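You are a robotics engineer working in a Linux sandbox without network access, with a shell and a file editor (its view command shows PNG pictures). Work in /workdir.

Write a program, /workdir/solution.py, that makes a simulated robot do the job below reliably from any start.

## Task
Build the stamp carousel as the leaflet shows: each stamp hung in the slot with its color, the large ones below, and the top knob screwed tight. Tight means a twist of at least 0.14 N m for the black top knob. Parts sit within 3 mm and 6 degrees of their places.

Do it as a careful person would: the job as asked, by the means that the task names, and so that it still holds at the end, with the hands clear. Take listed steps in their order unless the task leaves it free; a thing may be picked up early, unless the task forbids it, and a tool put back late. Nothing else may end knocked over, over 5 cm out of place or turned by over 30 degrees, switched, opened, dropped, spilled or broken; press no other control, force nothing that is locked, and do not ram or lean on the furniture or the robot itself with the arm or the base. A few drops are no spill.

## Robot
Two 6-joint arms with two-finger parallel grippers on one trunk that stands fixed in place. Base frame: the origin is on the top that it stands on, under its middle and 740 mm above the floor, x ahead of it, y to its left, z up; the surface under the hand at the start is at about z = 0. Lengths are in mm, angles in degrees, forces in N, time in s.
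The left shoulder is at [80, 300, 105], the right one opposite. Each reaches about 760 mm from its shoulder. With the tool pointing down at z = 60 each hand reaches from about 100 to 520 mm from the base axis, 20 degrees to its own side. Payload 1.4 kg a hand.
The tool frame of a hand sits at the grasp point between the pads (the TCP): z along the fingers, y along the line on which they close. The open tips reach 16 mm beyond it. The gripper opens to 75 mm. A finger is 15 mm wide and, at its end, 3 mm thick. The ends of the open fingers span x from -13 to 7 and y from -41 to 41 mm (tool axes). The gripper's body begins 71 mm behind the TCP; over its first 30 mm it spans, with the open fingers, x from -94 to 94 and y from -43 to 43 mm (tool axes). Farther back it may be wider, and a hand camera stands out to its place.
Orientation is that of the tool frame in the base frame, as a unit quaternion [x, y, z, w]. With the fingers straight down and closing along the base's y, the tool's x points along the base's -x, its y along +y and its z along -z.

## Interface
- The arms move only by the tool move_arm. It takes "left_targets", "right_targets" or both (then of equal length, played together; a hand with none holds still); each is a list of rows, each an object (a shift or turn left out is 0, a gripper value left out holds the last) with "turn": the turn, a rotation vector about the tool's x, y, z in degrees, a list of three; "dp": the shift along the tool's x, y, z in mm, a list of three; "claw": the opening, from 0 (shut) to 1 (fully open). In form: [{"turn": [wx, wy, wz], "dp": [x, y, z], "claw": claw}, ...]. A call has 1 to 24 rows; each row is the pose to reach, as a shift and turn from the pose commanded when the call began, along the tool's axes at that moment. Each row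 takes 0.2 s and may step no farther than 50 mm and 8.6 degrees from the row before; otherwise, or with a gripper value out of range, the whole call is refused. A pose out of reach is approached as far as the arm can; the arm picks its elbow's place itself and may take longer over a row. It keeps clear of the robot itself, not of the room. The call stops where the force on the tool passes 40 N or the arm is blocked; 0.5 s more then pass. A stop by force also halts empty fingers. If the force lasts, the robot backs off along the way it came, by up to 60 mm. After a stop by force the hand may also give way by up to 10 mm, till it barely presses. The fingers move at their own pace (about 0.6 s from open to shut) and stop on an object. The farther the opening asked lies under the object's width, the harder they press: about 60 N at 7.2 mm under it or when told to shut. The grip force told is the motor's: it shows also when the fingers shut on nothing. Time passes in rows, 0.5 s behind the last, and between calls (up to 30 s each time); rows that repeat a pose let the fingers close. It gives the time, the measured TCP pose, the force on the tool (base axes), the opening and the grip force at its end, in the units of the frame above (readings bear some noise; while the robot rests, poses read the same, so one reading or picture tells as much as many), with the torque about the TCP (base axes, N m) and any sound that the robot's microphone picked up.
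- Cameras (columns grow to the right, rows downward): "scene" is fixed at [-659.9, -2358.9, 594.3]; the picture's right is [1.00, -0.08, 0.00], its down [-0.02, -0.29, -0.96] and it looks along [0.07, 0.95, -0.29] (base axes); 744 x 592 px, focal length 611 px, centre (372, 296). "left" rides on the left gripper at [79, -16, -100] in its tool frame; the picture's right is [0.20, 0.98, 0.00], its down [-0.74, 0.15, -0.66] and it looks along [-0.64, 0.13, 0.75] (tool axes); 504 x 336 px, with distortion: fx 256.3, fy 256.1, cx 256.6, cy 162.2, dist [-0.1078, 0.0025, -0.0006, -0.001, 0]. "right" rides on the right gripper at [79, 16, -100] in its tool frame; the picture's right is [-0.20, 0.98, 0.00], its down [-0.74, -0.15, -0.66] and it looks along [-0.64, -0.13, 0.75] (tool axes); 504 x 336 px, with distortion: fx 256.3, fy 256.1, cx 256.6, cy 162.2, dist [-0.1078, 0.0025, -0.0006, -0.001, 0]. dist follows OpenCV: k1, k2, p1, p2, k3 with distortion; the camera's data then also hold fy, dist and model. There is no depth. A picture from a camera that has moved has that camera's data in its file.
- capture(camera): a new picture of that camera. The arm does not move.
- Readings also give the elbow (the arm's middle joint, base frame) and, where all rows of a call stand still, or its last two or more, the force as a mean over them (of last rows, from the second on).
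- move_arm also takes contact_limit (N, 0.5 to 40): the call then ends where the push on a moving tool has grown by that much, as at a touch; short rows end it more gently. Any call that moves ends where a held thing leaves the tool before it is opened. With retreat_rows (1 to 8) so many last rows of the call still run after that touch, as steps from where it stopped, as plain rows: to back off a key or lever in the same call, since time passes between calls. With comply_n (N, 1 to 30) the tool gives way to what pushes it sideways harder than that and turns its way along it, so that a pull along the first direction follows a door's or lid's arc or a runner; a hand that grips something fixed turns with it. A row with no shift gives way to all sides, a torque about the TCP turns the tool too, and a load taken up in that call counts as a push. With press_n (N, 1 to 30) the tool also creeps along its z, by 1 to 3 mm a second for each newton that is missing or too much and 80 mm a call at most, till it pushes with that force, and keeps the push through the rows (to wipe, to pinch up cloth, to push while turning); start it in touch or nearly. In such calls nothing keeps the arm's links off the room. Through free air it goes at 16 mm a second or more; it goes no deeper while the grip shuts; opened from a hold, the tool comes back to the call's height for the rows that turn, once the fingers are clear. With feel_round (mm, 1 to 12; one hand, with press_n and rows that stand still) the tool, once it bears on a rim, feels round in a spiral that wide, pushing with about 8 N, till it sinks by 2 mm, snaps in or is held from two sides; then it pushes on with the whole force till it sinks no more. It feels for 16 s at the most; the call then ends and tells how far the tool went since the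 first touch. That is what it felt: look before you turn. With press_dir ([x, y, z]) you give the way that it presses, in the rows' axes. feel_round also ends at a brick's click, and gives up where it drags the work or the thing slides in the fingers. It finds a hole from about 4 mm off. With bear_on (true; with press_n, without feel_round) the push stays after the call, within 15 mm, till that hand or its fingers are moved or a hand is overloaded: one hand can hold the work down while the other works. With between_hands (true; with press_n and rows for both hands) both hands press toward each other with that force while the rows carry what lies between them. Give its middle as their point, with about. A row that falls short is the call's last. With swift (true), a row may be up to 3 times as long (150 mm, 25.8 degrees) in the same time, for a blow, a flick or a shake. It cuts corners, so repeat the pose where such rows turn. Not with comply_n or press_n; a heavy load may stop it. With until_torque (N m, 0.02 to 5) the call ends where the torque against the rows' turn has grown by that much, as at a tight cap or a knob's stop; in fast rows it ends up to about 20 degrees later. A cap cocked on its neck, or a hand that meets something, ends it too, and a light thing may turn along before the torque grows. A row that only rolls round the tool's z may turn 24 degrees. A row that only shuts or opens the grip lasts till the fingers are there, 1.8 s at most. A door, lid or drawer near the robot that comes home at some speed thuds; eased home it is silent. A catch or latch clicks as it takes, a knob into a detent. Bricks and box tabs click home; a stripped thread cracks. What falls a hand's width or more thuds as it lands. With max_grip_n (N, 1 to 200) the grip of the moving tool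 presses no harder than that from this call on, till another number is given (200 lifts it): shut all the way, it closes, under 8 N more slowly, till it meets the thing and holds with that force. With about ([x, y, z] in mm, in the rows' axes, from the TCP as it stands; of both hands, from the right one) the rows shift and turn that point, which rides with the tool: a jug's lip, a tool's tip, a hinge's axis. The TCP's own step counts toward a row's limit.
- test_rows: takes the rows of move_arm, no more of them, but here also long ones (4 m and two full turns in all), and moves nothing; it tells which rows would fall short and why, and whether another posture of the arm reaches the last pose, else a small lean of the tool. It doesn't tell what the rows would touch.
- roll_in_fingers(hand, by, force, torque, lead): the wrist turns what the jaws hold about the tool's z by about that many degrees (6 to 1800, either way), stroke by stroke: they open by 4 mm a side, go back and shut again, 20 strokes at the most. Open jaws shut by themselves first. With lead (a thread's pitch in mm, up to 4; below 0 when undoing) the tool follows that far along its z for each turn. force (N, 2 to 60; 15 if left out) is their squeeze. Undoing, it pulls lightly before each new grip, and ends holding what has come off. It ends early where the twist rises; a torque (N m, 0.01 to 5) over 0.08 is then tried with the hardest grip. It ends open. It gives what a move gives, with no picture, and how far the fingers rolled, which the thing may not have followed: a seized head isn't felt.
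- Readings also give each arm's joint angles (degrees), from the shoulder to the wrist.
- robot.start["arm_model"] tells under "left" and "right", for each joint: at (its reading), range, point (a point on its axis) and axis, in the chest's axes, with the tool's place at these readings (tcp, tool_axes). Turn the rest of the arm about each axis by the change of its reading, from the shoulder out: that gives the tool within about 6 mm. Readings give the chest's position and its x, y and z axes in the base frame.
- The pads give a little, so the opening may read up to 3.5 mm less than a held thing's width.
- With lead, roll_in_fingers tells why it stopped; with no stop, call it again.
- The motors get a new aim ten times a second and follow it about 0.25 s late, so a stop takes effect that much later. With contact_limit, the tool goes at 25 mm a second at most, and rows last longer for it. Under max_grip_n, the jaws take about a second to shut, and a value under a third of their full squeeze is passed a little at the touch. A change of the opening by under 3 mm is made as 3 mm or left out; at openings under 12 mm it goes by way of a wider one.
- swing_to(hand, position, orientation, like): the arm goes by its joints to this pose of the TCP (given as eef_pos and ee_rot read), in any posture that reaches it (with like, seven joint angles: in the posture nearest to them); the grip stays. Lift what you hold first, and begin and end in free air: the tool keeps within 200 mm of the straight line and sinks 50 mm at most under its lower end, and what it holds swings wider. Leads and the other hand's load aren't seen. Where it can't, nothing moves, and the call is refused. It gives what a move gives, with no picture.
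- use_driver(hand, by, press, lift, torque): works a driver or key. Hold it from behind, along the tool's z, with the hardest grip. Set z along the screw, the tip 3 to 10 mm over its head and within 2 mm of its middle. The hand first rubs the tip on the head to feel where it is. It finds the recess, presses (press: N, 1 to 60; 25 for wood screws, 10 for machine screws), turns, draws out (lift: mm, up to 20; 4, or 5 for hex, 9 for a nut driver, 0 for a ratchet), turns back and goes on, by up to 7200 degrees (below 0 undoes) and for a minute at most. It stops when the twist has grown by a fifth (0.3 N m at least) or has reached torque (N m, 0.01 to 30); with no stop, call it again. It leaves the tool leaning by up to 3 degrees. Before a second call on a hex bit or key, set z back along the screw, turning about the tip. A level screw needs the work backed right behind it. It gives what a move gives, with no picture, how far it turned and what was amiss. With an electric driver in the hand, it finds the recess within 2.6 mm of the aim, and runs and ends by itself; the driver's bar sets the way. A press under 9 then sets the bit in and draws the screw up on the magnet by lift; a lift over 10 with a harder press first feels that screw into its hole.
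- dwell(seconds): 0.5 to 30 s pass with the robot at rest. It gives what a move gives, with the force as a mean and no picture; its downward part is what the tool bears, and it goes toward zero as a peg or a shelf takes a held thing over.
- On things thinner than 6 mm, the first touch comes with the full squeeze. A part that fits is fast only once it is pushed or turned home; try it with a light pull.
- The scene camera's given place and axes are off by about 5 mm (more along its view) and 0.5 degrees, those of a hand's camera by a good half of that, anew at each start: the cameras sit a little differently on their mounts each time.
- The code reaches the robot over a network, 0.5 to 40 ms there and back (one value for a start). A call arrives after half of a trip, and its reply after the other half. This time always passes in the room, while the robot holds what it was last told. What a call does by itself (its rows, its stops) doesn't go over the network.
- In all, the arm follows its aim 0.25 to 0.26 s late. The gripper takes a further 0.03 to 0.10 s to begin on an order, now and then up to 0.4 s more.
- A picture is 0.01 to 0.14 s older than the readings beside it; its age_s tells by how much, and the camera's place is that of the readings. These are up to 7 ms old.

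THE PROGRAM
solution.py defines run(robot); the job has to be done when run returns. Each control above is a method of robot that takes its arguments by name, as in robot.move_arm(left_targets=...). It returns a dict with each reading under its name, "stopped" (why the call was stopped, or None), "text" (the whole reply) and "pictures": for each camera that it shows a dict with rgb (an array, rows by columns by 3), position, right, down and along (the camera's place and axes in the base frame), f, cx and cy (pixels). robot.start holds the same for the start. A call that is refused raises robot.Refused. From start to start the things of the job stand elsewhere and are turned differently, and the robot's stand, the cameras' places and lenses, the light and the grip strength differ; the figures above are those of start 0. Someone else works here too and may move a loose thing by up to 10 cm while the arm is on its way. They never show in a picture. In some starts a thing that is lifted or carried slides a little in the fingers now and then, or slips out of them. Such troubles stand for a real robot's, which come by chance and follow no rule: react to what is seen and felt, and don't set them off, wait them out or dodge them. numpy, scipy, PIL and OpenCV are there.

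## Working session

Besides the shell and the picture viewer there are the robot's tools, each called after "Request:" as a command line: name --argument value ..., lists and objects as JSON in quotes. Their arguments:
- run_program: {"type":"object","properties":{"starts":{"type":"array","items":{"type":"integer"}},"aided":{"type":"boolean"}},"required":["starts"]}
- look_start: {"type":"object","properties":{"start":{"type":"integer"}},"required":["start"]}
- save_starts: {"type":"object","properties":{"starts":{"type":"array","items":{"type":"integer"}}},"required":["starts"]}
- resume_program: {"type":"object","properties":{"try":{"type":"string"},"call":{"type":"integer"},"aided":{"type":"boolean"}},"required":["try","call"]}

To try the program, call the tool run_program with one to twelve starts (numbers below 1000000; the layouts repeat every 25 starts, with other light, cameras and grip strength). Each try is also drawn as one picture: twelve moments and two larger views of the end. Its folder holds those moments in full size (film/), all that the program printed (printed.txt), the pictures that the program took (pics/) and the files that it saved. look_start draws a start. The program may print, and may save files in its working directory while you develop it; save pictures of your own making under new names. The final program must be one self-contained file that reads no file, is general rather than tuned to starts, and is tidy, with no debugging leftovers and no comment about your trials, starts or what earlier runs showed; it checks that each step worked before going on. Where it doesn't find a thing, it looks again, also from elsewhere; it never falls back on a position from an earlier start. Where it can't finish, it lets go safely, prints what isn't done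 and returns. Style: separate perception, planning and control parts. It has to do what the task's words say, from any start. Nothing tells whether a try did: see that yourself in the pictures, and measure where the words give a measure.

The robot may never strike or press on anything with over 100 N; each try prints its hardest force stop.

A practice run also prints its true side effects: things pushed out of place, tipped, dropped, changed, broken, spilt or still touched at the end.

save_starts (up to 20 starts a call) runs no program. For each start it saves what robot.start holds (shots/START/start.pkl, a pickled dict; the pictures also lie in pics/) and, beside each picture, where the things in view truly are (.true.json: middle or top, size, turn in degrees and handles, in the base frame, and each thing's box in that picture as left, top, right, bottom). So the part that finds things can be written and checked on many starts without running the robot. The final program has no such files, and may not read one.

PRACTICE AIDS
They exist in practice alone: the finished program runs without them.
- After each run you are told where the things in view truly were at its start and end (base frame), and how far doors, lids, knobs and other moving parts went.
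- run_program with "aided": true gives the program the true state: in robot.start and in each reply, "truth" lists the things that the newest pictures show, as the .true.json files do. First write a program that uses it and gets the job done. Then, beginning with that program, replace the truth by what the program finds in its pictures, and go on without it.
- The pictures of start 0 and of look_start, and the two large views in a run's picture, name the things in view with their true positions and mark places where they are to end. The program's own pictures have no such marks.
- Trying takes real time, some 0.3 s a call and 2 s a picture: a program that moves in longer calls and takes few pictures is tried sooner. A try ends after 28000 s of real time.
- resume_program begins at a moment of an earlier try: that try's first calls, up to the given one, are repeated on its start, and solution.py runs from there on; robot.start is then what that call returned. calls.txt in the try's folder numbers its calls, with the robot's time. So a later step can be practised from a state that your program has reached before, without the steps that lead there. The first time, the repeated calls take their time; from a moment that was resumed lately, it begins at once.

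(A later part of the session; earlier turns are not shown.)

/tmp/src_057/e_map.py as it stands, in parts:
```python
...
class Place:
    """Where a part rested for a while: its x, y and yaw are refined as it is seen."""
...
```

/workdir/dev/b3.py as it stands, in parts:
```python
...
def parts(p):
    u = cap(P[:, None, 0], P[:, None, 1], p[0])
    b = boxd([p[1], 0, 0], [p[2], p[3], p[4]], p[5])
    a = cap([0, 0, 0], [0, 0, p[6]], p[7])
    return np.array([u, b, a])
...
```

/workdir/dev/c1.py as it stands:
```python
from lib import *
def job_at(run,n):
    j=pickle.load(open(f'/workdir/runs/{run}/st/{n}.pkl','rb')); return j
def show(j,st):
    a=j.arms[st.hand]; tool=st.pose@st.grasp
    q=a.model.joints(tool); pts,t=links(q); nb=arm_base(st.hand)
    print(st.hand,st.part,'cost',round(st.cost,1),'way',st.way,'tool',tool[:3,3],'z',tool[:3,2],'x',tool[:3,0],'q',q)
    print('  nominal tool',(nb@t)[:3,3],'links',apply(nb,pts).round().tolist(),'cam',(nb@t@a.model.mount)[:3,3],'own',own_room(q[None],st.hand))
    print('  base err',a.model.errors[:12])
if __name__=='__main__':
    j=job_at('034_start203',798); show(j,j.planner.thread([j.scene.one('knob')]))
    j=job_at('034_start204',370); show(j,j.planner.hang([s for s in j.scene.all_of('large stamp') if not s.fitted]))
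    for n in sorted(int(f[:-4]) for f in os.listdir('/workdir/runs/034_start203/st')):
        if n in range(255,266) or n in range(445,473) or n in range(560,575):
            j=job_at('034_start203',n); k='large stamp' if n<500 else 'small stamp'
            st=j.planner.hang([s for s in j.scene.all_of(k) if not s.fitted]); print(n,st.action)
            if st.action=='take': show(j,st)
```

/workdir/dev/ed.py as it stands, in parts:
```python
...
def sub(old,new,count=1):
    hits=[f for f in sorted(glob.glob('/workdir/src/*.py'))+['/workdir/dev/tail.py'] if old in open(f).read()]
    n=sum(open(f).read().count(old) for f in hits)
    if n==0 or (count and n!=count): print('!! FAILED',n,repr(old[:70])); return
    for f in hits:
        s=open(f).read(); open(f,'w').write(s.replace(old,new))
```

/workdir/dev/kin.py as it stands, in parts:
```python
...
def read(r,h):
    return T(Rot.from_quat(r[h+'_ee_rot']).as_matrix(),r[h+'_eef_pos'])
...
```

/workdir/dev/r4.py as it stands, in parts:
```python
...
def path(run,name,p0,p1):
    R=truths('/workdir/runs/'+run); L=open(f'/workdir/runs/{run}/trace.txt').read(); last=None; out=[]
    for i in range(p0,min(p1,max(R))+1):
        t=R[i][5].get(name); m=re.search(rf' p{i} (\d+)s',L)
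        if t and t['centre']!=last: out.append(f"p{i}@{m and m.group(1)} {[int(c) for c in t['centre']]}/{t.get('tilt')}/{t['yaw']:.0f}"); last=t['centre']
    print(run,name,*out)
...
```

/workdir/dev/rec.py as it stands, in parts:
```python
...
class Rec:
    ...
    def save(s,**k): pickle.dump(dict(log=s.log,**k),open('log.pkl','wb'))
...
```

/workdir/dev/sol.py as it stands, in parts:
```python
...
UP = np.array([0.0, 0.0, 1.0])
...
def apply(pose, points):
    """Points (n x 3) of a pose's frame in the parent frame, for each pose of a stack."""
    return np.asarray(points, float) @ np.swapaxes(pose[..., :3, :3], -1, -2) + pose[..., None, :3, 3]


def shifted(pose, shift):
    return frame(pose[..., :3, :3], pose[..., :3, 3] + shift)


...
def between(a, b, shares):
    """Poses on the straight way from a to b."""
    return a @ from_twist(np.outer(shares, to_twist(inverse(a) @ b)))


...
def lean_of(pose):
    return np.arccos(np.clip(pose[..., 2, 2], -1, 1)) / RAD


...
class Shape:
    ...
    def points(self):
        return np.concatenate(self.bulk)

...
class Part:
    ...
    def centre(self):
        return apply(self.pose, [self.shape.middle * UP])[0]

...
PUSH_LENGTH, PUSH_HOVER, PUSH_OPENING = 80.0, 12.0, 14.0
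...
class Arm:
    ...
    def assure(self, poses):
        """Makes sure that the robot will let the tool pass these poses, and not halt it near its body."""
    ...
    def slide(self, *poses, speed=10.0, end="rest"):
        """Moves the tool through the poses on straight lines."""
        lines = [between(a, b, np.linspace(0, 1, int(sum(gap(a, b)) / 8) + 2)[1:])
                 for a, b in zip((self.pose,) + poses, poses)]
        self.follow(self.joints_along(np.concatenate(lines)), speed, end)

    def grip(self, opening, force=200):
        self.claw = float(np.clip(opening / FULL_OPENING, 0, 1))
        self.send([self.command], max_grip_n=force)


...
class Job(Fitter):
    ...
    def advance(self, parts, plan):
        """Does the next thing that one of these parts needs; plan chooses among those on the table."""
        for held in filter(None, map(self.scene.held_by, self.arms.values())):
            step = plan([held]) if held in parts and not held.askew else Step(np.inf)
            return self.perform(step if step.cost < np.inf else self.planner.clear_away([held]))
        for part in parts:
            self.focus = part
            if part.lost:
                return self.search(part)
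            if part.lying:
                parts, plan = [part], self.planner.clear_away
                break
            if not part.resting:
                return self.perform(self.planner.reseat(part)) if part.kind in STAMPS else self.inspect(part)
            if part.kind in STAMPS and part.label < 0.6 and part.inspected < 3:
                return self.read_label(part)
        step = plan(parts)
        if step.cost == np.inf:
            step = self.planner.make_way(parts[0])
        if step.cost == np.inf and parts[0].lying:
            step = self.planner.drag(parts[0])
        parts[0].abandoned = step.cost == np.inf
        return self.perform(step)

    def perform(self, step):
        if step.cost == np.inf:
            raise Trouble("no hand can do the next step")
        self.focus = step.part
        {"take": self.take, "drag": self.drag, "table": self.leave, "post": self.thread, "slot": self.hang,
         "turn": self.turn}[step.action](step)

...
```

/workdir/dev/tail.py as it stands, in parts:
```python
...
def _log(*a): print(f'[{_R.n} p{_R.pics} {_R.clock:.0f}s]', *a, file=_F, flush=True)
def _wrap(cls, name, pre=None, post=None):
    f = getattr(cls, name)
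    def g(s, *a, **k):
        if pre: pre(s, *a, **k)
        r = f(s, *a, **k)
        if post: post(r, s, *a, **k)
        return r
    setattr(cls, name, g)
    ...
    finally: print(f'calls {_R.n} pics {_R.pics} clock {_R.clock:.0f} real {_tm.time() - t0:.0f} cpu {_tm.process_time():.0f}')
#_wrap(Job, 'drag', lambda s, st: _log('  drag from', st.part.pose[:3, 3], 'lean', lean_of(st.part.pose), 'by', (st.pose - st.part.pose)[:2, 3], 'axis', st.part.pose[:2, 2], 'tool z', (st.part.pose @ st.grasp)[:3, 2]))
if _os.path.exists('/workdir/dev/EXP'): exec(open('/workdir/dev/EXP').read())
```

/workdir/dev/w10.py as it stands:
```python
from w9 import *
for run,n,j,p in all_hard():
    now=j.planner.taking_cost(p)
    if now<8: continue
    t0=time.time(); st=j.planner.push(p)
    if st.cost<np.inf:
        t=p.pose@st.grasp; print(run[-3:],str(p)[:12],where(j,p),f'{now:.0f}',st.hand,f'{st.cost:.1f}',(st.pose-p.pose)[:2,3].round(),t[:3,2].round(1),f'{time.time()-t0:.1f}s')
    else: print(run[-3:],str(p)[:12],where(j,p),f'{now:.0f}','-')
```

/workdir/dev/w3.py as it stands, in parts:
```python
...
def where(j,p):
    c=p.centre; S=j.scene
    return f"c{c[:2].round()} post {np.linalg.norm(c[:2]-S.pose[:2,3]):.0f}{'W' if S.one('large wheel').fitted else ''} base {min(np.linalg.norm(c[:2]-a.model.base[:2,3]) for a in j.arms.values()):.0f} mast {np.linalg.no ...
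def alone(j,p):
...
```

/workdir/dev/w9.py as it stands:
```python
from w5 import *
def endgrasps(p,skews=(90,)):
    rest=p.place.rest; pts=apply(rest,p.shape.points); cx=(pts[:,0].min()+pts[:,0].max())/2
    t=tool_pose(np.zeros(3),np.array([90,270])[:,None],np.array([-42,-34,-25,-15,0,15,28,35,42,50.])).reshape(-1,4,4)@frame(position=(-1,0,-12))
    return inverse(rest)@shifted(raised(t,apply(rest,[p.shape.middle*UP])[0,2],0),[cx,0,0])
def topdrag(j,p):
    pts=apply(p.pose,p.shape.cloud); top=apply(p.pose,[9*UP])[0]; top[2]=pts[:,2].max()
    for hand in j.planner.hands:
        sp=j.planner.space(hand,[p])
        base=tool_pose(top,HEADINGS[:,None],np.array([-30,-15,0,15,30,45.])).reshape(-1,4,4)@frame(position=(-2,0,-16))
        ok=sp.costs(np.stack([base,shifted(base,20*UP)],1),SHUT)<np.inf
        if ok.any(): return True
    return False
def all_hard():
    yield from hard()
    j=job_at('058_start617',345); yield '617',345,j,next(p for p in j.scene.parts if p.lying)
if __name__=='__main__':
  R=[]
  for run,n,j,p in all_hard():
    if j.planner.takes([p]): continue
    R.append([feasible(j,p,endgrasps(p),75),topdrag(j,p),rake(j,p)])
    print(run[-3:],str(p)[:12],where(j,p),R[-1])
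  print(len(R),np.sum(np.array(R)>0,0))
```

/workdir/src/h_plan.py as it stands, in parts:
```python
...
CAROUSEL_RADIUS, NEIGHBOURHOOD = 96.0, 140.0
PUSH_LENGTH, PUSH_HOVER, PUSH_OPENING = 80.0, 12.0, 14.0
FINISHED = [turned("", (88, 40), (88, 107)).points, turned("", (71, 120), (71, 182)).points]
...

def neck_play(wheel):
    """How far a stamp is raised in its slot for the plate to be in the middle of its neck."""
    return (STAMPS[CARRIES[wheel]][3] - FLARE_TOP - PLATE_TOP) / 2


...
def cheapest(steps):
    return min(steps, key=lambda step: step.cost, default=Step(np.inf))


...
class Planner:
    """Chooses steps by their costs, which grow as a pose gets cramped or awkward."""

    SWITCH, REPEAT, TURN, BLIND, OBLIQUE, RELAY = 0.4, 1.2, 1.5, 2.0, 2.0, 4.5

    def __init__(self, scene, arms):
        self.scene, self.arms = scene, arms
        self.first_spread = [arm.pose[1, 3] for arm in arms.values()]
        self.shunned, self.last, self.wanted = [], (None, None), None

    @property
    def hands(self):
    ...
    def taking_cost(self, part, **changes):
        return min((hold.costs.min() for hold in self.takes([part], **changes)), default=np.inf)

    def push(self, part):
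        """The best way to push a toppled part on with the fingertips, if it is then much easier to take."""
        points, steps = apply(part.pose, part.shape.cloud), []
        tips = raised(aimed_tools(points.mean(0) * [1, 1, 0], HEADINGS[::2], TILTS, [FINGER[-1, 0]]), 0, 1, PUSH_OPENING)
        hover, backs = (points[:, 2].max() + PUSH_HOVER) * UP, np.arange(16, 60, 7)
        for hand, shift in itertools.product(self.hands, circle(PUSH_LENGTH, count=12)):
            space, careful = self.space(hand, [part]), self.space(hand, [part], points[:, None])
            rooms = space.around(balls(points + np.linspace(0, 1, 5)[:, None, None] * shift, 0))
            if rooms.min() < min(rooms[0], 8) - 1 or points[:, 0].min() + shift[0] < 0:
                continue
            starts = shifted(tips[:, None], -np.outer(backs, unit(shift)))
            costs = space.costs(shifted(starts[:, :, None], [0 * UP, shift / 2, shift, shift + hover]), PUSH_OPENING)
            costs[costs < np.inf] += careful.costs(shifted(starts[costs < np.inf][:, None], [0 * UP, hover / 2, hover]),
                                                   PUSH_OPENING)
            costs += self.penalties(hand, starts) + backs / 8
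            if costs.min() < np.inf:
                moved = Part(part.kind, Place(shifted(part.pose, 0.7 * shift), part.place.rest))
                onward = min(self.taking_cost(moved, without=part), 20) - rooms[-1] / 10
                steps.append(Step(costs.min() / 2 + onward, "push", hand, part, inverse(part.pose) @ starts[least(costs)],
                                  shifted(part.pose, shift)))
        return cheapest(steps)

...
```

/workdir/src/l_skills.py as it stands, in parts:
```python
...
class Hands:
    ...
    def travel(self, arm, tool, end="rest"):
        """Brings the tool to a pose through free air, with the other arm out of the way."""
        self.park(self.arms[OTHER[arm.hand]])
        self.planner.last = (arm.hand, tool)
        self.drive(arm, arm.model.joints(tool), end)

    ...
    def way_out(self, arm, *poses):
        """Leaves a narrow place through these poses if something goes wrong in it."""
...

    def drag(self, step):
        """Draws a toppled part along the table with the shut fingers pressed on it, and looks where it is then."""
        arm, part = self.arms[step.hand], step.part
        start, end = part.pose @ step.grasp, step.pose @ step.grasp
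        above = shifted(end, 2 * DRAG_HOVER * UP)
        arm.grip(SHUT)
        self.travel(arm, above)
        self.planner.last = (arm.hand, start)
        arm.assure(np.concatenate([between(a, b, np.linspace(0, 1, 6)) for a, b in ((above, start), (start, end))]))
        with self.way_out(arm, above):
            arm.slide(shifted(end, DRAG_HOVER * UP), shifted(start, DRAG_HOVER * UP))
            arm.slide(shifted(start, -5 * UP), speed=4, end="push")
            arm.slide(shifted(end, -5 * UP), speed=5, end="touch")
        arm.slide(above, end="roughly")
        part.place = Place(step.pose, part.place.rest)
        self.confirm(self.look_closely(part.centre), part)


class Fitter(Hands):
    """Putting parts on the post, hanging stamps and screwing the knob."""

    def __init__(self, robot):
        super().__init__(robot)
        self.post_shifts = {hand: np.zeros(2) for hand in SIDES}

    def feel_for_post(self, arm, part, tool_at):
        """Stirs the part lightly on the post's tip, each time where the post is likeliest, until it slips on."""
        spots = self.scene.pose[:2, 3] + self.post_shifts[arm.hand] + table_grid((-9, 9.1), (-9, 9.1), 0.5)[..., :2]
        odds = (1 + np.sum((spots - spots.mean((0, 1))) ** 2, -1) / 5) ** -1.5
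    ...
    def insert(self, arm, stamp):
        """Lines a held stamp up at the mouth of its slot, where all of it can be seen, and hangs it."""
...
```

```bash
cd /workdir/dev; sed -i "s/'W' if S.one('large wheel').fitted else ''/'W' if S.one('large wheel') and S.one('large wheel').fitted else ''/" w3.py; nproc; timeout 570 python3 w10.py
```

```text
2
427 small red st c[ 415. -162.] post 83 base 377 mast 446 leaf 127 9 right 0.8 [ 0. 80.] [-0.1  0.6 -0.8] 1.0s
424 small green  c[225. 351.] post 103W base 168 mast 417 leaf 312 inf -
412 small yellow c[ 81. 182.] post 244W base 123 mast 200 leaf 451 inf -
411 small red st c[ 115. -279.] post 247W base 55 mast 302 leaf 429 inf -
423 large green  c[249. -47.] post 93W base 311 mast 253 leaf 296 inf right 1.8 [ -0. -80.] [ 0.5 -0.  -0.9] 2.0s
409 large pink s c[112. 405.] post 343W base 119 mast 420 leaf 428 inf left 2.4 [ 0. 80.] [-0.5  0.2 -0.9] 1.0s
427 small yellow c[ 411. -224.] post 101W base 355 mast 468 leaf 131 inf right 9.0 [-40. -69.] [-0.1  0.7 -0.7] 2.1s
422 large orange c[ 55. 432.] post 349W base 131 mast 435 leaf 497 inf left 3.9 [80.  0.] [ 0.  -0.3 -1. ] 0.5s
410 small blue s c[279.  56.] post 94W base 336 mast 284 leaf 265 inf right 6.8 [ 69. -40.] [ 0.4  0.6 -0.7] 2.8s
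409 large pink s c[114. 375.] post 319W base 95 mast 391 leaf 427 inf left 0.6 [ 0. 80.] [-0.5  0.2 -0.9] 0.9s
415 small red st c[385.  32.] post 118W base 427 mast 387 leaf 158 10 right 3.3 [-69. -40.] [-0.3  0.6 -0.8] 3.2s
420 small green  c[424.  65.] post 105W base 438 mast 428 leaf 109 inf -
412 large red st c[264. 239.] post 112W base 213 mast 357 leaf 268 inf left 2.5 [69. 40.] [ 0.1 -0.5 -0.9] 1.7s
417 large purple c[130. 212.] post 338W base 109 mast 248 leaf 415 12 left 0.8 [ -0. -80.] [-0.3 -0.  -1. ] 1.4s
421 large blue s c[  9. 145.] post 447W base 163 mast 145 leaf 534 9 -
410 small orange c[235. 110.] post 101W base 268 mast 260 leaf 308 11 -
423 small black  c[ 65. -42.] post 271W base 258 mast 78 leaf 479 9 left 2.5 [ -0. -80.] [-0.7 -0.2 -0.7] 1.3s
417 small orange c[ 415. -118.] post 101W base 403 mast 432 leaf 129 inf right 7.7 [-40. -69.] [-0.1  0.7 -0.7] 2.5s
413 small red st c[328. -48.] post 83W base 367 mast 332 leaf 222 inf right 5.2 [-80.   0.] [-0.1  0.7 -0.7] 2.8s
411 large pink s c[  68. -180.] post 267W base 119 mast 192 leaf 476 inf right 1.2 [80.  0.] [-0.3 -0.4 -0.9] 0.9s
418 large teal s c[ 89. 180.] post 280W base 123 mast 201 leaf 451 inf -
421 large red st c[485. -82.] post 172W base 475 mast 492 leaf 58 11 right 4.7 [-40.  69.] [ 0.6 -0.2 -0.8] 1.3s
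422 large orange c[ 25. 420.] post 368W base 121 mast 420 leaf 527 inf left 4.1 [69. 40.] [ 0.2 -0.4 -0.9] 0.4s
422 small green  c[138. 364.] post 243W base 109 mast 389 leaf 414 10 left 4.2 [ 0. 80.] [-0.2 -0.2 -1. ] 1.2s
414 small blue s c[455.  35.] post 124W base 479 mast 456 leaf 86 inf right 9.0 [ 0. 80.] [-0.1  0.6 -0.8] 1.4s
409 large pink s c[137. 317.] post 262W base 84 mast 345 leaf 404 12 left 4.2 [ 40. -69.] [-0.4 -0.3 -0.9] 0.9s
411 small yellow c[ 290. -254.] post 100W base 231 mast 386 leaf 254 inf right 8.8 [ 69. -40.] [ 0.4  0.6 -0.7] 2.0s
422 large orange c[ 65. 436.] post 343W base 136 mast 440 leaf 487 11 left 1.6 [69. 40.] [ 0.2 -0.4 -0.9] 0.7s
412 large purple c[133. 363.] post 290W base 92 mast 386 leaf 399 9 left 13.9 [ -0. -80.] [-0.3 -0.4 -0.9] 0.7s
417 short sleeve c[455.  -3.] post 132W base 494 mast 455 leaf 90 9 left 5.9 [-40.  69.] [-0.1 -0.6 -0.8] 1.4s
416 small black  c[245.  20.] post 86W base 334 mast 246 leaf 293 inf -
419 small blue s c[434. -76.] post 82W base 437 mast 441 leaf 130 inf -
409 small yellow c[479. 132.] post 149W base 457 mast 497 leaf 61 inf left 9.6 [  0. -80.] [ 0.1 -0.6 -0.8] 1.2s
417 small orange c[ 475. -104.] post 148W base 463 mast 486 leaf 70 inf right 5.9 [  0. -80.] [-0.1  0.6 -0.8] 1.8s
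428 large yellow c[309.  41.] post 96W base 368 mast 312 leaf 242 inf left 3.9 [ 69. -40.] [ 0.4  0.3 -0.9] 2.1s
414 small green  c[ 141. -340.] post 420W base 88 mast 368 leaf 400 9 -
409 large pink s c[151. 339.] post 268W base 103 mast 371 leaf 390 8 left 1.9 [ 40. -69.] [-0.4 -0.3 -0.9] 0.9s
410 short sleeve c[462. 114.] post 129W base 453 mast 475 leaf 82 10 right 5.8 [40. 69.] [ 0.1  0.7 -0.7] 1.3s
415 large orange c[447. 125.] post 114W base 431 mast 464 leaf 96 inf right 3.8 [40. 69.] [ 0.1  0.7 -0.7] 0.8s
429 large orange c[116. 277.] post 487W base 63 mast 301 leaf 421 inf left 23.9 [ 0. 80.] [-0.5 -0.2 -0.9] 0.6s
617 large red st c[105. 385.] post 499W base 94 mast 399 leaf 439 inf left 10.3 [ 40. -69.] [-0.4 -0.3 -0.9] 1.1s
```

```bash
cd /workdir/dev; cat > /tmp/e1.py <<'EOF'
import sys,re; sys.path.insert(0,'/workdir/dev')
from ed import sub
s=open('/workdir/src/l_skills.py').read()
a=s.index('    def drag(self, step):'); b=s.index('\n\nclass Fitter')
s=s[:a]+'''    def push(self, step):
        """Sets the fingertips down behind a toppled part and pushes it on. It then has to be sought."""
        arm, part = self.arms[step.hand], step.part
        start, end = part.pose @ step.grasp, step.pose @ step.grasp
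        way = [shifted(end, hover_over(part)), shifted(start, hover_over(part)), start, end]
        arm.grip(PUSH_OPENING)
        self.travel(arm, way[0])
        self.planner.last = (arm.hand, start)
        arm.assure(np.concatenate([between(a, b, np.linspace(0, 1, 6)) for a, b in zip(way, way[1:])]))
        with self.way_out(arm, way[0]):
            arm.slide(way[1], start)
            part.place, part.lost = Place(between(part.pose, step.pose, [0.7])[0], part.place.rest), True
            arm.slide(end, speed=5, end="touch")
        arm.slide(between(start, end, [0.9])[0], way[0], end="roughly")
'''+s[b:]
open('/workdir/src/l_skills.py','w').write(s)
sub('''        hover, backs = (points[:, 2].max() + PUSH_HOVER) * UP, np.arange(16, 60, 7)''','''        hover, backs = hover_over(part), np.arange(16, 60, 7)''')
sub('PUSH_LENGTH, PUSH_HOVER, PUSH_OPENING = 80.0, 12.0, 14.0','PUSH_LENGTH, PUSH_OPENING = 80.0, 14.0')
sub('''def neck_play(wheel):''','''def hover_over(part):
    """The rise from the table at which the fingertips pass over a part."""
    return (np.concatenate(part.hulls)[:, 2].max() + 12) * UP


def neck_play(wheel):''')
sub('"drag": self.drag','"push": self.push')
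sub('''        if step.cost == np.inf and parts[0].lying:
            step = self.planner.drag(parts[0])
''','''        if parts[0].lying and step.part in (None, parts[0]):
            step = self.planner.push(parts[0]) or step
''')
sub('''        points, steps = apply(part.pose, part.shape.cloud), []
        tips =''','''        points, steps, limit = apply(part.pose, part.shape.cloud), [], self.taking_cost(part) - self.PUSH
        if limit < 0:
            return None
        tips =''')
sub('''                                  shifted(part.pose, shift)))
        return cheapest(steps)''','''                                  shifted(part.pose, shift)))
        return cheapest(steps) if cheapest(steps).cost < limit else None''')
sub('SWITCH, REPEAT, TURN, BLIND, OBLIQUE, RELAY = 0.4, 1.2, 1.5, 2.0, 2.0, 4.5','SWITCH, REPEAT, TURN, BLIND, OBLIQUE, RELAY, PUSH = 0.4, 1.2, 1.5, 2.0, 2.0, 4.5, 8.0')
sub("#_wrap(Job, 'drag', lambda s, st: _log('  drag from'","_wrap(Job, 'push', lambda s, st: _log('  push from'")
EOF
python3 /tmp/e1.py; cd ..; echo 150 > dev/UNTIL; ./mk.sh dev 058_start617/338; sed -n 1,40p src/e_map.py
```

```text
# ======================================================================================
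# Perception: one map of the table and the errors of both arms, from all that was seen
# ======================================================================================

class Place:
    """Where a part rested for a while: its x, y and yaw are refined as it is seen."""

    def __init__(self, pose, rest=np.eye(4)):
        level = pose @ inverse(rest)
        self.values, self.rest = np.r_[level[:2, 3], yaw_of(level)], rest

    @property
    def pose(self):
        return standing(*self.values[:2], 0, self.values[2]) @ self.rest


class Attached:
    """Where a part is that rides on something else with a pose: a hand, the post or a wheel."""

    def __init__(self, base, offset):
        self.base, self.offset = base, offset

    @property
    def pose(self):
        return self.base.pose @ self.offset


class Sighting:
    """The fit of a part at a place in one picture."""

    FLOOR = np.diag(np.square([0.3, 0.3, 0.3, 0.12, 0.12, 0.12]))

    def __init__(self, view, fit, place):
        self.model, self.joints, self.sense = view.model, view.joints, view.sense
        self.back, self.pull, self.place, self.rest = inverse(fit.pose), fit.pull, place, place.rest
        spread = np.linalg.inv(0.25 * fit.information + 1e-4 * np.eye(6)) + self.FLOOR
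        self.scale = np.linalg.inv(np.linalg.cholesky(spread))
```

Request:
resume_program --try "058_start617" --call 338 --aided true

```text
start 617: the program ran to its end; ended at 1043 s after 153 calls; force stops 0; side effects: none; picture: runs/061_start617/film.png
truly, at the start (base frame, mm): long wooden sleeve middle [456.0, -45.0, 33.0], turned 65.0 degrees; large stamp wheel middle [384.0, 153.0, 15.0], turned -90.0 degrees; large red stamp middle [156.0, 363.0, 32.0], turned 96.0 degrees; large blue stamp middle [242.0, 276.0, 32.0], turned 24.0 degrees; large yellow stamp middle [455.0, 356.0, 32.0], turned -108.0 degrees; large purple stamp middle [189.0, 204.0, 32.0], turned 103.0 degrees; large green stamp middle [420.0, 32.0, 32.0], turned -174.0 degrees; large pink stamp middle [137.0, 9.0, 32.0], turned -162.0 degrees; large teal stamp middle [362.0, -203.0, 32.0], turned -150.0 degrees; large orange stamp middle [120.0, -62.0, 32.0], turned 81.0 degrees; short wooden sleeve middle [492.0, 4.0, 23.0], turned 19.0 degrees; small stamp wheel middle [424.0, -313.0, 15.0], turned 180.0 degrees; small black stamp middle [226.0, -366.0, 29.0], turned -178.0 degrees; small orange stamp middle [428.0, -146.0, 29.0], turned -29.0 degrees; small green stamp middle [154.0, -247.0, 29.0], turned -16.0 degrees; small red stamp middle [396.0, -422.0, 29.0], turned 154.0 degrees
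truly, at the end (base frame, mm): long wooden sleeve middle [335.0, -59.0, 51.0], turned 30.0 degrees; large stamp wheel middle [334.0, -60.0, 98.0], turned 3.0 degrees; large red stamp middle [403.0, -56.0, 75.0], turned 92.0 degrees; large blue stamp middle [381.0, -9.0, 75.0], turned 139.0 degrees; large yellow stamp middle [331.0, 10.0, 75.0], turned -178.0 degrees; large purple stamp middle [283.0, -13.0, 75.0], turned -131.0 degrees; large green stamp middle [420.0, 32.0, 32.0], turned -174.0 degrees; large pink stamp middle [289.0, -112.0, 75.0], turned -42.0 degrees; large teal stamp middle [337.0, -130.0, 75.0], turned 3.0 degrees; large orange stamp middle [387.0, -107.0, 75.0], turned 48.0 degrees; short wooden sleeve middle [492.0, 4.0, 23.0], turned 19.0 degrees; small stamp wheel middle [424.0, -313.0, 15.0], turned 180.0 degrees; small black stamp middle [226.0, -366.0, 29.0], turned -178.0 degrees; small orange stamp middle [428.0, -146.0, 29.0], turned -29.0 degrees; small green stamp middle [154.0, -247.0, 29.0], turned -16.0 degrees; small red stamp middle [396.0, -422.0, 29.0], turned 154.0 degrees
Trying again: row 4 (row 4: the arm would meet the robot's body; short by 5.0 mm and 0.0 degrees).
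Trying again: the large green stamp faces another way.
Trying again: the large green stamp faces another way.
calls 491 pics 34 clock 1043 real 180 cpu 39
```

```bash
cd /workdir; grep -v "reply" runs/061*/trace.txt | cut -c1-200 | head -60; grep -v "reply\|slide" runs/061*/trace.txt | cut -c1-200 | tail -22
```

```text
[338 p0 0s] SEARCH large red stamp
[345 p3 716s]   refind large red stamp (220, 0.7) True [-2.4  1.6] 154 label 0.0 lean 88 89
[345 p3 716s] PUSH left large red stamp cost 10.4 tilt -117 way 0 ang 0.0 [193.7 298.5  10.1]
[345 p3 716s]   push from [153.7 367.7  10.1] lean 88.5 by [ 40.  -69.3] axis [-0.9  0.3] tool z [-0.4 -0.3 -0.9]
[350 p3 737s]      slide rest miss [ 0.3 -0.2 -1.2] part None strain [ 0.2 -0.2 -0.1  0.2 -0.1 -0. ]
[352 p3 739s]    SHORT left hand out of reach, approached as far as the arm can row 4 (row 4: the arm would meet the robot's body; short by 5.0 mm and 0.0 degrees)
[354 p3 742s]      slide roughly miss [ 1.1  1.9 -0.8] part None strain [-1.8 -1.1 -0.9  1.2  1.  -1.6]
[354 p3 742s]   TROUBLE row 4 (row 4: the arm would meet the robot's body; short by 5.0 mm and 0.0 degrees)
[354 p3 742s] SEARCH large red stamp
[361 p6 751s]   refind large red stamp (220, 0.7) True [-19.2   7.1] -29 label 0.0 lean 88 89
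[361 p6 751s] TAKE left large red stamp cost 22.6 tilt -115 way 4 ang 0.0 [162.5 326.4  10.1]
[365 p6 776s]      slide rest miss [-0.3 -1.3 -0.2] part None strain [ 0.3  0.2 -0.1  0.1 -0.3  0.5]
[366 p7 776s]   seen sup 0.82 n 172 x1 [-0.2  1.2 -0.1  0.   0.2  0. ] label 0.0
[368 p7 779s]      slide rest miss [ 0.8 -0.1  0.5] part None strain [-0.1  0.   0.2 -0.1 -0.1  0. ]
[369 p7 780s]   width 22.2
[370 p7 782s]      slide roughly miss [ 1.3  0.4 -0.1] part [-156.3  372.1   43.3] strain [-1.2 -0.7 -0.9  1.1  1.1 -1.2]
[371 p8 782s] TABLE left large red stamp cost 11.6 tilt -115 way 0 ang 0.0 [329.  298.2  10.1]
[376 p9 798s]      slide roughly miss [-0.9 -0.6  0.6] part [ -6.  355.2  18.7] strain [-0.7  1.2  0.9 -1.1  0.8 -0.7]
[377 p9 801s]      slide touch miss [ 0.5 -1.1  4.2] part [ -4.5 354.6  12. ] strain [-0.   0.5  0.3 -0.6 -0.5 -0.2]
[377 p9 801s]   release at [ -4.5 354.6  12. ]
[379 p9 805s]      slide rest miss [ 1.1 -0.4  0.7] part None strain [ 0.3 -0.1  0.1  0.1 -0.1 -0.1]
[380 p10 805s]   seen sup 0.63 n 133 x1 [-2.8  0.4  1.7 -0.   3.3  0.1] label 0.0
[381 p10 806s]      slide roughly miss [ 0.6 -0.   0.2] part None strain [ 1.  -0.9  1.1  0.7 -0.9 -0.4]
[381 p10 806s] TAKE left large red stamp cost 5.8 tilt 58 way 0 ang 0.0 [329.8 296.8  10.1]
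[385 p10 821s]      slide rest miss [-0.8  0.  -0.6] part None strain [ 0.1 -0.  -0.1 -0.  -0.1  0.1]
[386 p11 821s]   seen sup 0.76 n 145 x1 [-4.9  0.4  1.9 -0.   5.1  0.1] label 0.0
[388 p11 825s]      slide rest miss [-0.6 -0.7 -0.1] part None strain [ 0.4  0.1 -0.1  0.1 -0.1  0.1]
[389 p11 827s]   width 21.9
[390 p11 829s]      slide roughly miss [ 2.5 -0.7  2. ] part [ -7.  353.6  85.9] strain [ 0.5 -0.5 -0.8  1.5 -1.   0.7]
[391 p12 829s]   held True sup 0.64 n 201 x15 [ 0.8  1.8 -0.   0.2 -0.5  0.8] label 0.0 yawerr -179 lean 88/88
[391 p12 829s] TABLE left large red stamp cost 4.8 tilt 59 way 0 ang 0.0 [140.  -82.7   0. ]
[393 p13 836s]   held True sup 0.66 n 195 x15 [  0.1  -0.   -0.   -0.    2.3 179.6] label 6.3 yawerr 1 lean 1/0
[395 p13 839s]      slide roughly miss [-1.7  0.2 -1. ] part [-196.1  -24.7    7. ] strain [-0.8  0.9  1.  -1.1 -1.4 -1. ]
[396 p13 842s]      slide touch miss [-0.8 -1.7  2.8] part [-195.   -27.     0.8] strain [ 0.2  0.1  0.3 -0.2 -0.   0.2]
[396 p13 842s]   release at [-195.   -27.     0.8]
[398 p13 845s]      slide rest miss [-0.6 -0.7  0.1] part None strain [-0.  -0.1  0.   0.1 -0.2 -0.1]
[399 p14 845s]   refind small yellow stamp (125, 0.7) True [-117.4   35.5] 43 label 0.0 lean 94 0
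[399 p14 845s]   seen sup 0.82 n 168 x10 [ 2.   3.6 -0.4  0.   0.  -0.9] label 6.3
[400 p14 848s]      slide roughly miss [ 2.  -1.6  3.4] part None strain [ 0.3 -1.  -0.7  1.1 -0.4  0.6]
[400 p14 848s] TAKE left large red stamp cost 0.3 tilt 25 way 0 ang 0.0 [139.1 -84.7   0. ]
[403 p14 855s]      slide rest miss [-0.6 -0.2  0.4] part None strain [ 0.1 -0.   0.1 -0.1 -0.1 -0.2]
[404 p15 855s]   seen sup 0.90 n 181 x10 [-2.5 -1.3  0.4  0.   0.   0.2] label 12.6
[406 p15 858s]      slide rest miss [-0.5 -0.8 -1. ] part None strain [ 0.2 -0.2  0.2 -0.  -0.   0.1]
[407 p15 860s]   width 21.9
[408 p15 861s]      slide roughly miss [-0.4 -1.7  2.5] part [-194.5  -31.2   77.9] strain [ 1.1 -0.6 -1.2  1.5 -0.4  1. ]
[409 p16 861s]   held True sup 0.92 n 212 x1 [-0.6 -0.9  0.6 -0.7  0.1  0.2] label 18.9 yawerr 0 lean 0/1
[409 p16 861s] SLOT left large red stamp cost 0.3 tilt 26 way 0 ang 0.0 
[411 p16 869s]      slide rest miss [ 1.   0.5 -0.7] part [-105.5    0.9   51.9] strain [ 0.1 -0.1  0.  -0.   0.3 -0.1]
[412 p17 869s]   held True sup 0.90 n 213 x1 [ 0.2 -0.1  0.1 -0.3 -0.2 -0.2] label 18.9 yawerr 0 lean 0/1
[412 p17 869s]   wheel True sup 0.88 n 101 x1 [ 0.1  0.1 83.9] yaw -90.5 lean 0.5
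[412 p17 869s]   slot [  0.1 -35.9   8.4  -0.1   0.1  -0.3]
[413 p17 873s]      slide touch miss [-1.4 -0.5 -2.4] part [-70.5   0.4  45.3] strain [ 0.3 -0.2  0.  -0.1 -0.1  0.3]
[414 p18 873s]   held True sup 0.84 n 181 x1 [-0.3  0.2 -0.2  0.1  0.3 -0.2] label 18.9 yawerr 0 lean 0/1
[414 p18 873s]   wheel True sup 0.65 n 152 x8 [-0.4  0.1 83.9] yaw -88.2 lean 2.3
[414 p18 873s]   slot [-2.3  0.2  3.8 -2.1  0.3 -2.4]
[415 p18 876s]      slide touch miss [0.2 0.3 1.5] part [-67.9  -1.7  42.9] strain [-0.3  0.   0.3 -0.2 -0.2 -0.2]
[415 p18 876s]   release at [-67.9  -1.7  42.9]
[417 p18 879s]      slide roughly miss [ 0.3 -1.  -1.5] part None strain [ 0.2  0.9 -1.   1.1 -0.1  0.4]
[417 p18 879s]   side look left tilt 42 aside -12
[420 p19 881s]   wheel True sup 0.98 n 128 x1 [ 0.6 -0.5 84.2] yaw -89.1 lean 0.6
[462 p28 974s]   wheel True sup 0.97 n 108 x1 [-0.1 -0.2 83.6] yaw -177.6 lean 0.1
[462 p28 974s]   hung True sup 0.82 n 199 x1 [-1.   0.9  0.3 -0.3  0.1 -0.3] TRUE yaw 0 out -1.0
[462 p28 974s] TURN right large yellow stamp cost 2.6 tilt 25 way 0 ang -90 
[468 p29 989s]   wheel True sup 0.89 n 181 x1 [-1.9  1.6 83.5] yaw -177.7 lean 0.2
[468 p29 989s]   hung True sup 0.84 n 74 x1 [-1.   0.6  0.2 -0.2 -0.  -0.3] TRUE yaw 0 out -1.0
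[470 p29 994s]   width 21.4
[474 p30 1007s]   held True sup 0.85 n 176 x2 [ 2.3  1.2  0.6  0.7 -0.4 -0.7] label 2.5 yawerr 1 lean 1/1
[474 p30 1007s]   wheel True sup 0.91 n 137 x1 [ 0.4 -1.  83.2] yaw 93.6 lean 0.1
[474 p30 1007s]   slot [  1.5 -37.8   8.7   0.9  -0.3  -0. ]
[476 p31 1012s]   held True sup 0.63 n 51 x1 [-0.4  0.5 -0.2  0.3 -0.2  0. ] label 2.5 yawerr 1 lean 1/0
[476 p31 1012s]   wheel True sup 0.90 n 174 x1 [-0.2 -1.  82.4] yaw 92.9 lean 0.1
[476 p31 1012s]   slot [-0.2  0.5  2.4  0.7 -0.2  0.6]
[477 p31 1014s]   release at [-3.2 68.6 42.4]
[479 p31 1017s]   side look left tilt 42 aside 7
[483 p32 1028s]   wheel True sup 0.98 n 115 x1 [ 0.  -1.1 83.3] yaw 93.2 lean 0.1
[483 p32 1028s]   hung True sup 0.82 n 205 x1 [-0.8 -0.7  0.5 -0.3 -0.4 -1.3] TRUE yaw -1 out 0.1
[483 p32 1028s] TAKE left large green stamp cost 1.0 tilt 33 way 0 ang 0.0 [419.   33.8   0. ]
[487 p33 1037s]   seen sup 0.69 n 172 x10 [-0.   0.   1.4  0.   0.  -0.1] label 0.6
[487 p33 1037s]   TROUBLE the large green stamp faces another way
[487 p33 1037s] TAKE left large green stamp cost 1.4 tilt 40 way 0 ang 0.0 [419.4  34.3   0. ]
[491 p34 1043s]   seen sup 0.83 n 179 x10 [-0.   0.   1.4  0.   0.   0. ] label 6.3
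[491 p34 1043s]   TROUBLE the large green stamp faces another way
```

```bash
cd /workdir; sed -n 125,342p src/f_scene.py; ls runs/061*/pics | tr '\n' ' '
```

```text
        height = apply(pose, [middle * UP])[0, 2]
        for part in self.parts:
            if part not in ignore and not part.lost:
                nearer = np.linalg.norm(part.pose[:2, 3] - camera[:2, 3]) < reach - 5
                hulls += [hull for hull in part.hulls
                          if hull[:, 2].min() > height - 1.5 or (nearer and hull[:, 2].max() > pose[2, 3] + 6)]
        return view.without([apply(inverse(camera), hull) for hull in hulls])

    def view_of(self, view, part):
        return self.unblocked(view, part.pose, part.shape.middle, [part])

    @staticmethod
    def best_views(views, point, count):
        merits = np.array([sight_quality(view, view.pose[None], point[None], 12)[0, 0]
                           / np.linalg.norm(view.pose[:3, 3] - point) for view in views])
        return [views[index] for index in np.argsort(-merits)[:count] if merits[index] > 3e-4]

    def sight(self, view, part, slack=3.0):
        """Fits a resting part near its place in one picture, and keeps a good fit for the map."""
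        pose = inverse(view.pose) @ part.pose
        middle = apply(pose, [part.shape.middle * UP])[0]
        if (not 30 < middle[2] < 700 or np.any(abs(view.project(middle) - view.centre) > 0.6 * view.size)
                or view.model.hides(view.joints, part.centre)):
            return None
        view = self.view_of(view, part)
        wide = np.clip(slack * view.focal[0] / middle[2], 3, 10)
        fit = fit_shape(view, part.shape, pose, (slack, slack, 1.2, 0.6, 0.6, 5), (wide, 0.7 * wide, 3, 2, 1.5),
                        pivot=inverse(part.place.rest))
        if fit.samples < 25:
            return None
        if fit.support > 0.66:
            self.map.sightings.append(Sighting(view, fit, part.place))
            if part.kind in STAMPS:
                part.note_label(label_evidence(view, part.kind, view.pose @ fit.pose))
        return fit

    def find_wheels(self, views):
        """Wheels show their whole pose in one picture, so the arms are first calibrated on them."""
        grid = table_grid(self.TABLE, (-750, 1100), 5)
        for view, kind in itertools.product(views, WHEELS):
            fit = find_wheel(view, kind, grid)
            if fit and all(wheel.resting and wheel.dots is None for wheel in self.all_of(kind)):
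                if not self.one(kind):
                    self.parts.append(Part(kind, Place(view.pose @ fit.pose)))
                wheel = self.one(kind)
                turn = yaw_of(wheel.pose) - yaw_of(view.pose @ fit.pose)
                pose = fit.pose @ standing(0, 0, 0, turn - wrap(turn, 360 / WHEELS[kind][1]))
                fit = fit_shape(view, wheel.shape, pose, (15, 15, 25, 4, 4, 6), (2, 1.5))
                self.map.sightings.append(Sighting(view, fit, wheel.place))
        self.map.adjust((300, 100, 30, 10, 3, 3))

    def is_taken(self, point, ignore=None, room=6.0):
        return any(part.distance(point) < room for part in self.parts if part.resting and part is not ignore)

    def candidates(self, views, kind, grid, count, sought=None, rest=np.eye(4)):
        """The likeliest places of such a part that no other part explains, with their scores.
        A known part that is sought may touch others or be at its last place, and its color comes first."""
        middle = apply(rest, [SHAPES[kind].middle * UP])[0, 2]
        spots = blob_spots(views, grid, middle, 75 if kind == "foot" else 20)
        spots = [spot for spot in spots if body_room(*spot) > 0.4 * SHAPES[kind].radius]
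        if sought:
            spots.sort(key=lambda spot: not sought.may_show(views, spot + middle * UP, 0.6))
            spots.insert(0, sought.centre * [1, 1, 0])
        spots, found = (spot for spot in spots if not self.is_taken(spot, sought, -5 if sought else 6)), []
        for spot in itertools.islice(spots, count):
            best = [self.unblocked(view, standing(*spot), middle, [sought])
                    for view in self.best_views(views, spot + middle * UP, 3)]
            if best:
                found.append((*trial(best, kind, spot, rest), kind))
        return found

    def discover(self, views, kinds, stretch, least):
        """Adds the missing parts of these kinds that can be found on this stretch of the table.
        Returns the other places at which one may be, the likeliest first."""
        views = [view for view in views if self.map.knows(view.model)]
        grid = table_grid((self.TABLE[0], self.pose[0, 3] + 205) if self.one("foot") else self.TABLE, stretch, 3)
        count = 8 + sum(COUNTS[kind] - len(self.all_of(kind)) for kind in kinds) + 30 * ("foot" in kinds)
        found = [one for kind in kinds if kind in self.missing() for one in self.candidates(views, kind, grid, count)]
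        found, new = sorted(found, key=lambda one: -one[0]), []
        for score, place, kind in found:
            if score > least and kind in self.missing() and not self.is_taken(place.pose[:3, 3]):
                new.append(Part(kind, place))
                self.parts.append(new[-1])
        for view, part in itertools.product(views, new):
            self.sight(view, part, 4)
        self.map.adjust((10, 3))
        leads = [place.pose[:3, 3] for score, place, kind in found if kind in self.missing()]
        return [lead for lead in leads if not self.is_taken(lead)]

    def read_colors(self, views):
        """Names the colors of the stamps and dots that have none yet."""
        for kind in STAMPS:
            new = [stamp for stamp in self.all_of(kind) if not stamp.color]
            free = [name for name in PALETTES[kind] if all(stamp.color != name for stamp in self.all_of(kind))]
            colors = [median_color([handle_color(self.view_of(view, stamp), kind, stamp.pose)
                                    for view in self.best_views(views, stamp.centre, 5)]) for stamp in new]
            for stamp, name in zip(new, name_colors(colors, free) if new else ()):
                stamp.color = name
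        for wheel in (part for part in self.parts if part.kind in WHEELS and not part.dots):
            colors = np.array([dot_colors(self.view_of(view, wheel), wheel.kind, wheel.pose)
                               for view in self.best_views(views, wheel.centre, 7)])
            wheel.dots = name_colors([median_color(dot) for dot in np.swapaxes(colors, 0, 1)], PALETTES[wheel.kind])

    def review(self, view, skip=None):
        """Checks the resting parts against a new picture, and follows those that were moved."""
        fits = {part: self.sight(view, part) for part in self.parts if part.resting and part is not skip}
        self.map.adjust()
        for part, fit in fits.items():
            if fit and fit.support < 0.42 and fit.samples > 40 and (part.color or part.dots or part.kind not in PALETTES):
                self.refind([view], part, 125, 0.7)

    @staticmethod
    def by_dots(view, wheel, pose):
        """The wheel's pose, turned by whole slots so that the dots' colors are in their places."""
        slots = len(wheel.dots)
        distances = color_distances(dot_colors(view, wheel.kind, pose), wheel.dots)
        shift = np.argmin([np.trace(np.roll(distances, -shift, 0)) + 1.2 * (shift > 0) for shift in range(slots)])
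        return pose @ standing(0, 0, 0, shift * 360 / slots)

    def refind(self, views, part, reach, least):
        """Looks for a part up to reach from where it was; tells whether it was found."""
        x, y = part.pose[:2, 3]
        if part.kind in WHEELS:
            grid = table_grid((x - reach - 110, x + reach + 110), (y - reach - 110, y + reach + 110), 5)
            fits = [(view, find_wheel(view, part.kind, grid)) for view in views]
            found = [(fit.support, Place(self.by_dots(view, part, view.pose @ fit.pose))) for view, fit in fits if fit]
        else:
            grid = table_grid((x - reach, x + reach), (y - reach, y + reach), 3)
            found = [one[:2] for rest in rests_of(part.kind)[::2]
                     for one in self.candidates(views, part.kind, grid, int(reach / 20) + 1, part, rest)]
        for score, place in sorted(found, key=lambda one: -one[0]):
            middle = apply(place.pose, [part.shape.middle * UP])[0]
            stray = lean_of(place.pose) > 45 and middle[1] < self.pose[1, 3] + OTHER_WORK
            if score > least - 0.06 * bool(part.color) and part.may_show(views, middle, 0.4) and not stray:
                part.place, part.lost, part.label, part.inspected = place, False, 0.0, 0
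                for view in views:
                    self.sight(view, part)
                self.map.adjust()
                return True
        return False

    def check_yaw(self, view, stamp):
        """Turns a standing stamp on the map if a close picture shows its block clearly better that way."""
        view, pose = self.view_of(view, stamp), inverse(view.pose) @ stamp.pose
        fits = [fit_shape(view, stamp.shape, pose @ turn, (4, 4, 1.2, 0.6, 0.6, 8), (8, 5, 3, 2, 1.5))
                for turn in standing(0, 0, 0, [0, 20, -20, 40, -40, 60, -60, 80, -80])]
        best = max(fits, key=lambda fit: fit.support)
        if best.support > max(0.66, fits[0].support + 0.03) and gap(fits[0].pose, best.pose)[1] > 5:
            stamp.place = Place(view.pose @ best.pose)
            stamp.label *= gap(pose, best.pose)[1] < 40

    def measure(self, view, part):
        """The pose of a resting part as this picture shows it, if it is near its place."""
        if part.kind in STAMPS and not part.lying:
            self.check_yaw(view, part)
        rest, fit = part.place.rest, self.sight(view, part, 4)
        if not fit or fit.support < 0.55:
            return None
        level = view.pose @ fit.pose @ inverse(rest)
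        return standing(*level[:3, 3], yaw_of(level)) @ part.place.rest

    def measure_held(self, view, part, shape=None):
        """Corrects how the part sits in the fingers; tells whether the picture shows it there.
        It can slide, pitch and spin between the jaws, but hardly move across them."""
        shape, hold, back = shape or CLOSE_SHAPES[part.kind], part.place.offset, inverse(view.model.mount)
        tool, stamp = inverse(hold), part.kind in STAMPS
        pivot = standing(0, 0, (tool @ [0, 0, 7, 1])[2], heading(tool[:3, 1]) - 90)
        if stamp:
            view = self.unblocked(view, part.pose, shape.middle, [part, self.wheel_for(part)])
        plain = not stamp or shows_block(view, shape, back @ hold)
        slack, enough = ((2, 0.8, 2, 1, 4, 7), 0.8) if plain else ((1.5, 0.8, 1.5, 0.5, 1, 0.1), 0.6)
        slips = [frame(rot(1, pitch), slide * UP) for pitch, slide in ((0, 0), (8, 0), (-8, 0), (0, -5), (16, -2), (-16, -2))]
        slips += list(standing(0, 0, 0, [16, -16, 34, -34, 56, -56, 80, -80])) * (stamp and plain)
        best = fit_near(view, shape, back @ hold, slack, pivot, slips, enough)
        if best.merit < 0.5:
            return False
        part.place.offset = inverse(back) @ best.pose
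        part.label *= gap(hold, part.place.offset)[1] < 40
        if stamp and shape is CLOSE_SHAPES[part.kind]:
            part.note_label(label_evidence(view, part.kind, view.pose @ best.pose))
        return True

    def measure_wheel(self, view, wheel):
        """Corrects the pose of a wheel on the post; tells whether the picture shows it there."""
        view, back = self.view_of(view, wheel), inverse(view.pose)
        level = self.pose @ standing(0, 0, SEATS[wheel.kind], yaw_of(wheel.pose))
        best = best_fit((fit_shape(view, wheel.shape, back @ level @ standing(0, 0, 0, turn), (2, 2, 1.5, 1, 1, 8),
                                   (8, 5, 3, 2, 1.5), back @ level) for turn in (0, 7, -7, 14, -14, 21, -21, 28)), 0.8)
        if best.merit < (0.62 if best.samples > 50 else 0.8) or best.samples < 35:
            return False
        wheel.place.offset = inverse(self.pose) @ self.by_dots(view, wheel, view.pose @ best.pose)
        return True

    def measure_hung(self, view, stamp):
        """Corrects how a stamp hangs in its slot; tells whether the picture shows it there.
        A clear look at its outer face outweighs what was known of its label."""
        wheel, seat = self.wheel_for(stamp), self.seat_of(stamp)
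        view = self.unblocked(view, seat, stamp.shape.middle, [stamp, wheel])
        shape, pose = hung_shape(wheel.kind), inverse(view.pose) @ seat @ standing(0, 0, 0, self.miss_of(stamp)[5])
        plain = shows_block(view, shape, pose)
        slips = [*standing(0, [0, -5, -10]), *standing(0, 0, 0, [12, -12, 26, -26, 45, -45] * plain)]
        best = fit_near(view, shape, pose, (1, 3, 0.4, 1, 1, 7 if plain else 0.1), standing(0, 0, shape.middle), slips, 0.78)
        if best.merit < 0.48:
            return False
        stamp.place, stamp.lost = Attached(wheel, inverse(wheel.pose) @ view.pose @ best.pose), False
        view = view.without([apply(best.pose, shape.solids[-1].points)])
        stamp.label = min(stamp.label, 2.5) + label_evidence(view, stamp.kind, stamp.pose)
        return True

    def measure_threaded(self, view, part):
        """Corrects the pose of a part on the post; tells whether the picture shows it at its place."""
        fit = fit_shape(self.view_of(view, part), part.shape, inverse(view.pose) @ part.pose, (1, 1, 4, 1, 1, 3),
                        (8, 5, 3, 2, 1.5))
        x, y, z = (inverse(self.pose) @ view.pose @ fit.pose)[:3, 3]
        seated = fit.support > 0.5 and -4.5 < z - SEATS[part.kind] < (12 if part.kind == "knob" else 4.5)
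        if seated:
            part.place.offset = standing(x, y, z)
        return seated
389_left.json 389_left.png 391_left.json 391_left.png 393_left.json 393_left.png 406_left.json 406_left.png 408_left.json 408_left.png 410_left.json 410_left.png 415_left.json 415_left.png 420_left.json 420_left.png 424_left.json 424_left.png 430_left.json 430_left.png 436_left.json 436_left.png 441_left.json 441_left.png 444_left.json 444_left.png 450_left.json 450_left.png 455_left.json 455_left.png 460_left.json 460_left.png 463_left.json 463_left.png 465_left.json 465_left.png 472_left.json 472_left.png 478_right.json 478_right.png 484_right.json 484_right.png 486_right.json 486_right.png 494_left.json 494_left.png 498_left.json 498_left.png 504_left.json 504_left.png 507_left.json 507_left.png 509_left.json 509_left.png 515_left.json 515_left.png 522_right.json 522_right.png 528_right.json 528_right.png 530_right.json 530_right.png 537_left.json 537_left.png 542_left.json 542_left.png 546_left.json 546_left.png 
```

```bash
cd /workdir/dev; cat > /tmp/v.py <<'EOF'
import sys; sys.path.insert(0,'/workdir/dev')
from c1 import *
import os
for n in (391,400,487):
    j=job_at('061_start617',n)
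    for p in j.scene.parts:
        if 'small' in str(p) and 'stamp' in str(p): print(n,str(p),p.centre.round(),round(lean_of(p.pose)),p.lost)
EOF
python3 /tmp/v.py; cd ../runs/061*/pics; python3 -c "
from PIL import Image
import glob
f=sorted(glob.glob('*.png')); print(f[13]); 
im=Image.open(f[13]); im.resize((1008,672)).save('/tmp/a.png')"; grep -i "yellow" ../../058_start617/trace.txt | head -5 | cut -c1-900
```

```text
391 small blue stamp [ 170. -136.   46.] 0 False
391 small green stamp [ 155. -246.   46.] 0 False
391 small black stamp [ 227. -365.   46.] 0 False
391 small red stamp [ 397. -420.   46.] 0 False
391 small yellow stamp [ 262. -211.   46.] 0 False
391 small orange stamp [ 428. -144.   46.] 0 False
400 small blue stamp [ 170. -136.   46.] 0 False
400 small green stamp [ 155. -246.   46.] 0 False
400 small black stamp [ 227. -365.   46.] 0 False
400 small red stamp [ 397. -420.   46.] 0 False
400 small yellow stamp [ 147. -130.   10.] 94 False
400 small orange stamp [ 428. -144.   46.] 0 False
487 small blue stamp [ 170. -136.   46.] 0 False
487 small green stamp [ 155. -246.   46.] 0 False
487 small black stamp [ 227. -365.   46.] 0 False
487 small red stamp [ 397. -420.   46.] 0 False
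487 small yellow stamp [ 147. -130.   10.] 94 False
487 small orange stamp [ 428. -144.   46.] 0 False
450_left.png
[98 p34 215s] SURVEY large wheel[383. 155.]0/0.0 small wheel[ 425. -311.]-0/0.0 foot[334. -59.]-0/0.0 knob[147. 116.]-0/0.0 large teal stamp[ 362. -202.]-149/1.4 large green stamp[420.  33.]-174/0.1 collar[248.  82.]-2/0.0 small blue stamp[ 170. -137.]-99/0.2 long sleeve[456. -43.]-4/0.0 short sleeve[492.   6.]-2/0.0 small green stamp[ 155. -246.]-15/1.7 large purple stamp[188. 205.]104/0.2 large blue stamp[241. 277.]25/0.6 small black stamp[ 227. -365.]-179/0.8 small red stamp[ 397. -421.]151/0.7 large pink stamp[137.  10.]-162/0.8 large red stamp[154. 365.]98/0.0 small yellow stamp[ 262. -211.]-136/1.2 small orange stamp[ 428. -145.]31/0.6 large orange stamp[120. -61.]79/0.4 large yellow stamp[454. 359.]-108/0.9 []
[367 p94 771s] TAKE left large yellow stamp cost 0.8 tilt 25 way 0 ang 0.0 [453.4 358.5   0. ]
[378 p96 788s] SLOT left large yellow stamp cost 0.3 tilt 26 way 0 ang 0.0 
[389 p99 808s] TURN right large yellow stamp cost 2.6 tilt 25 way 0 ang -90 
[487 p119 1010s] TAKE right small yellow stamp cost 0.1 tilt 25 way 0 ang 0.0 [ 262.1 -210.9    0. ]
```

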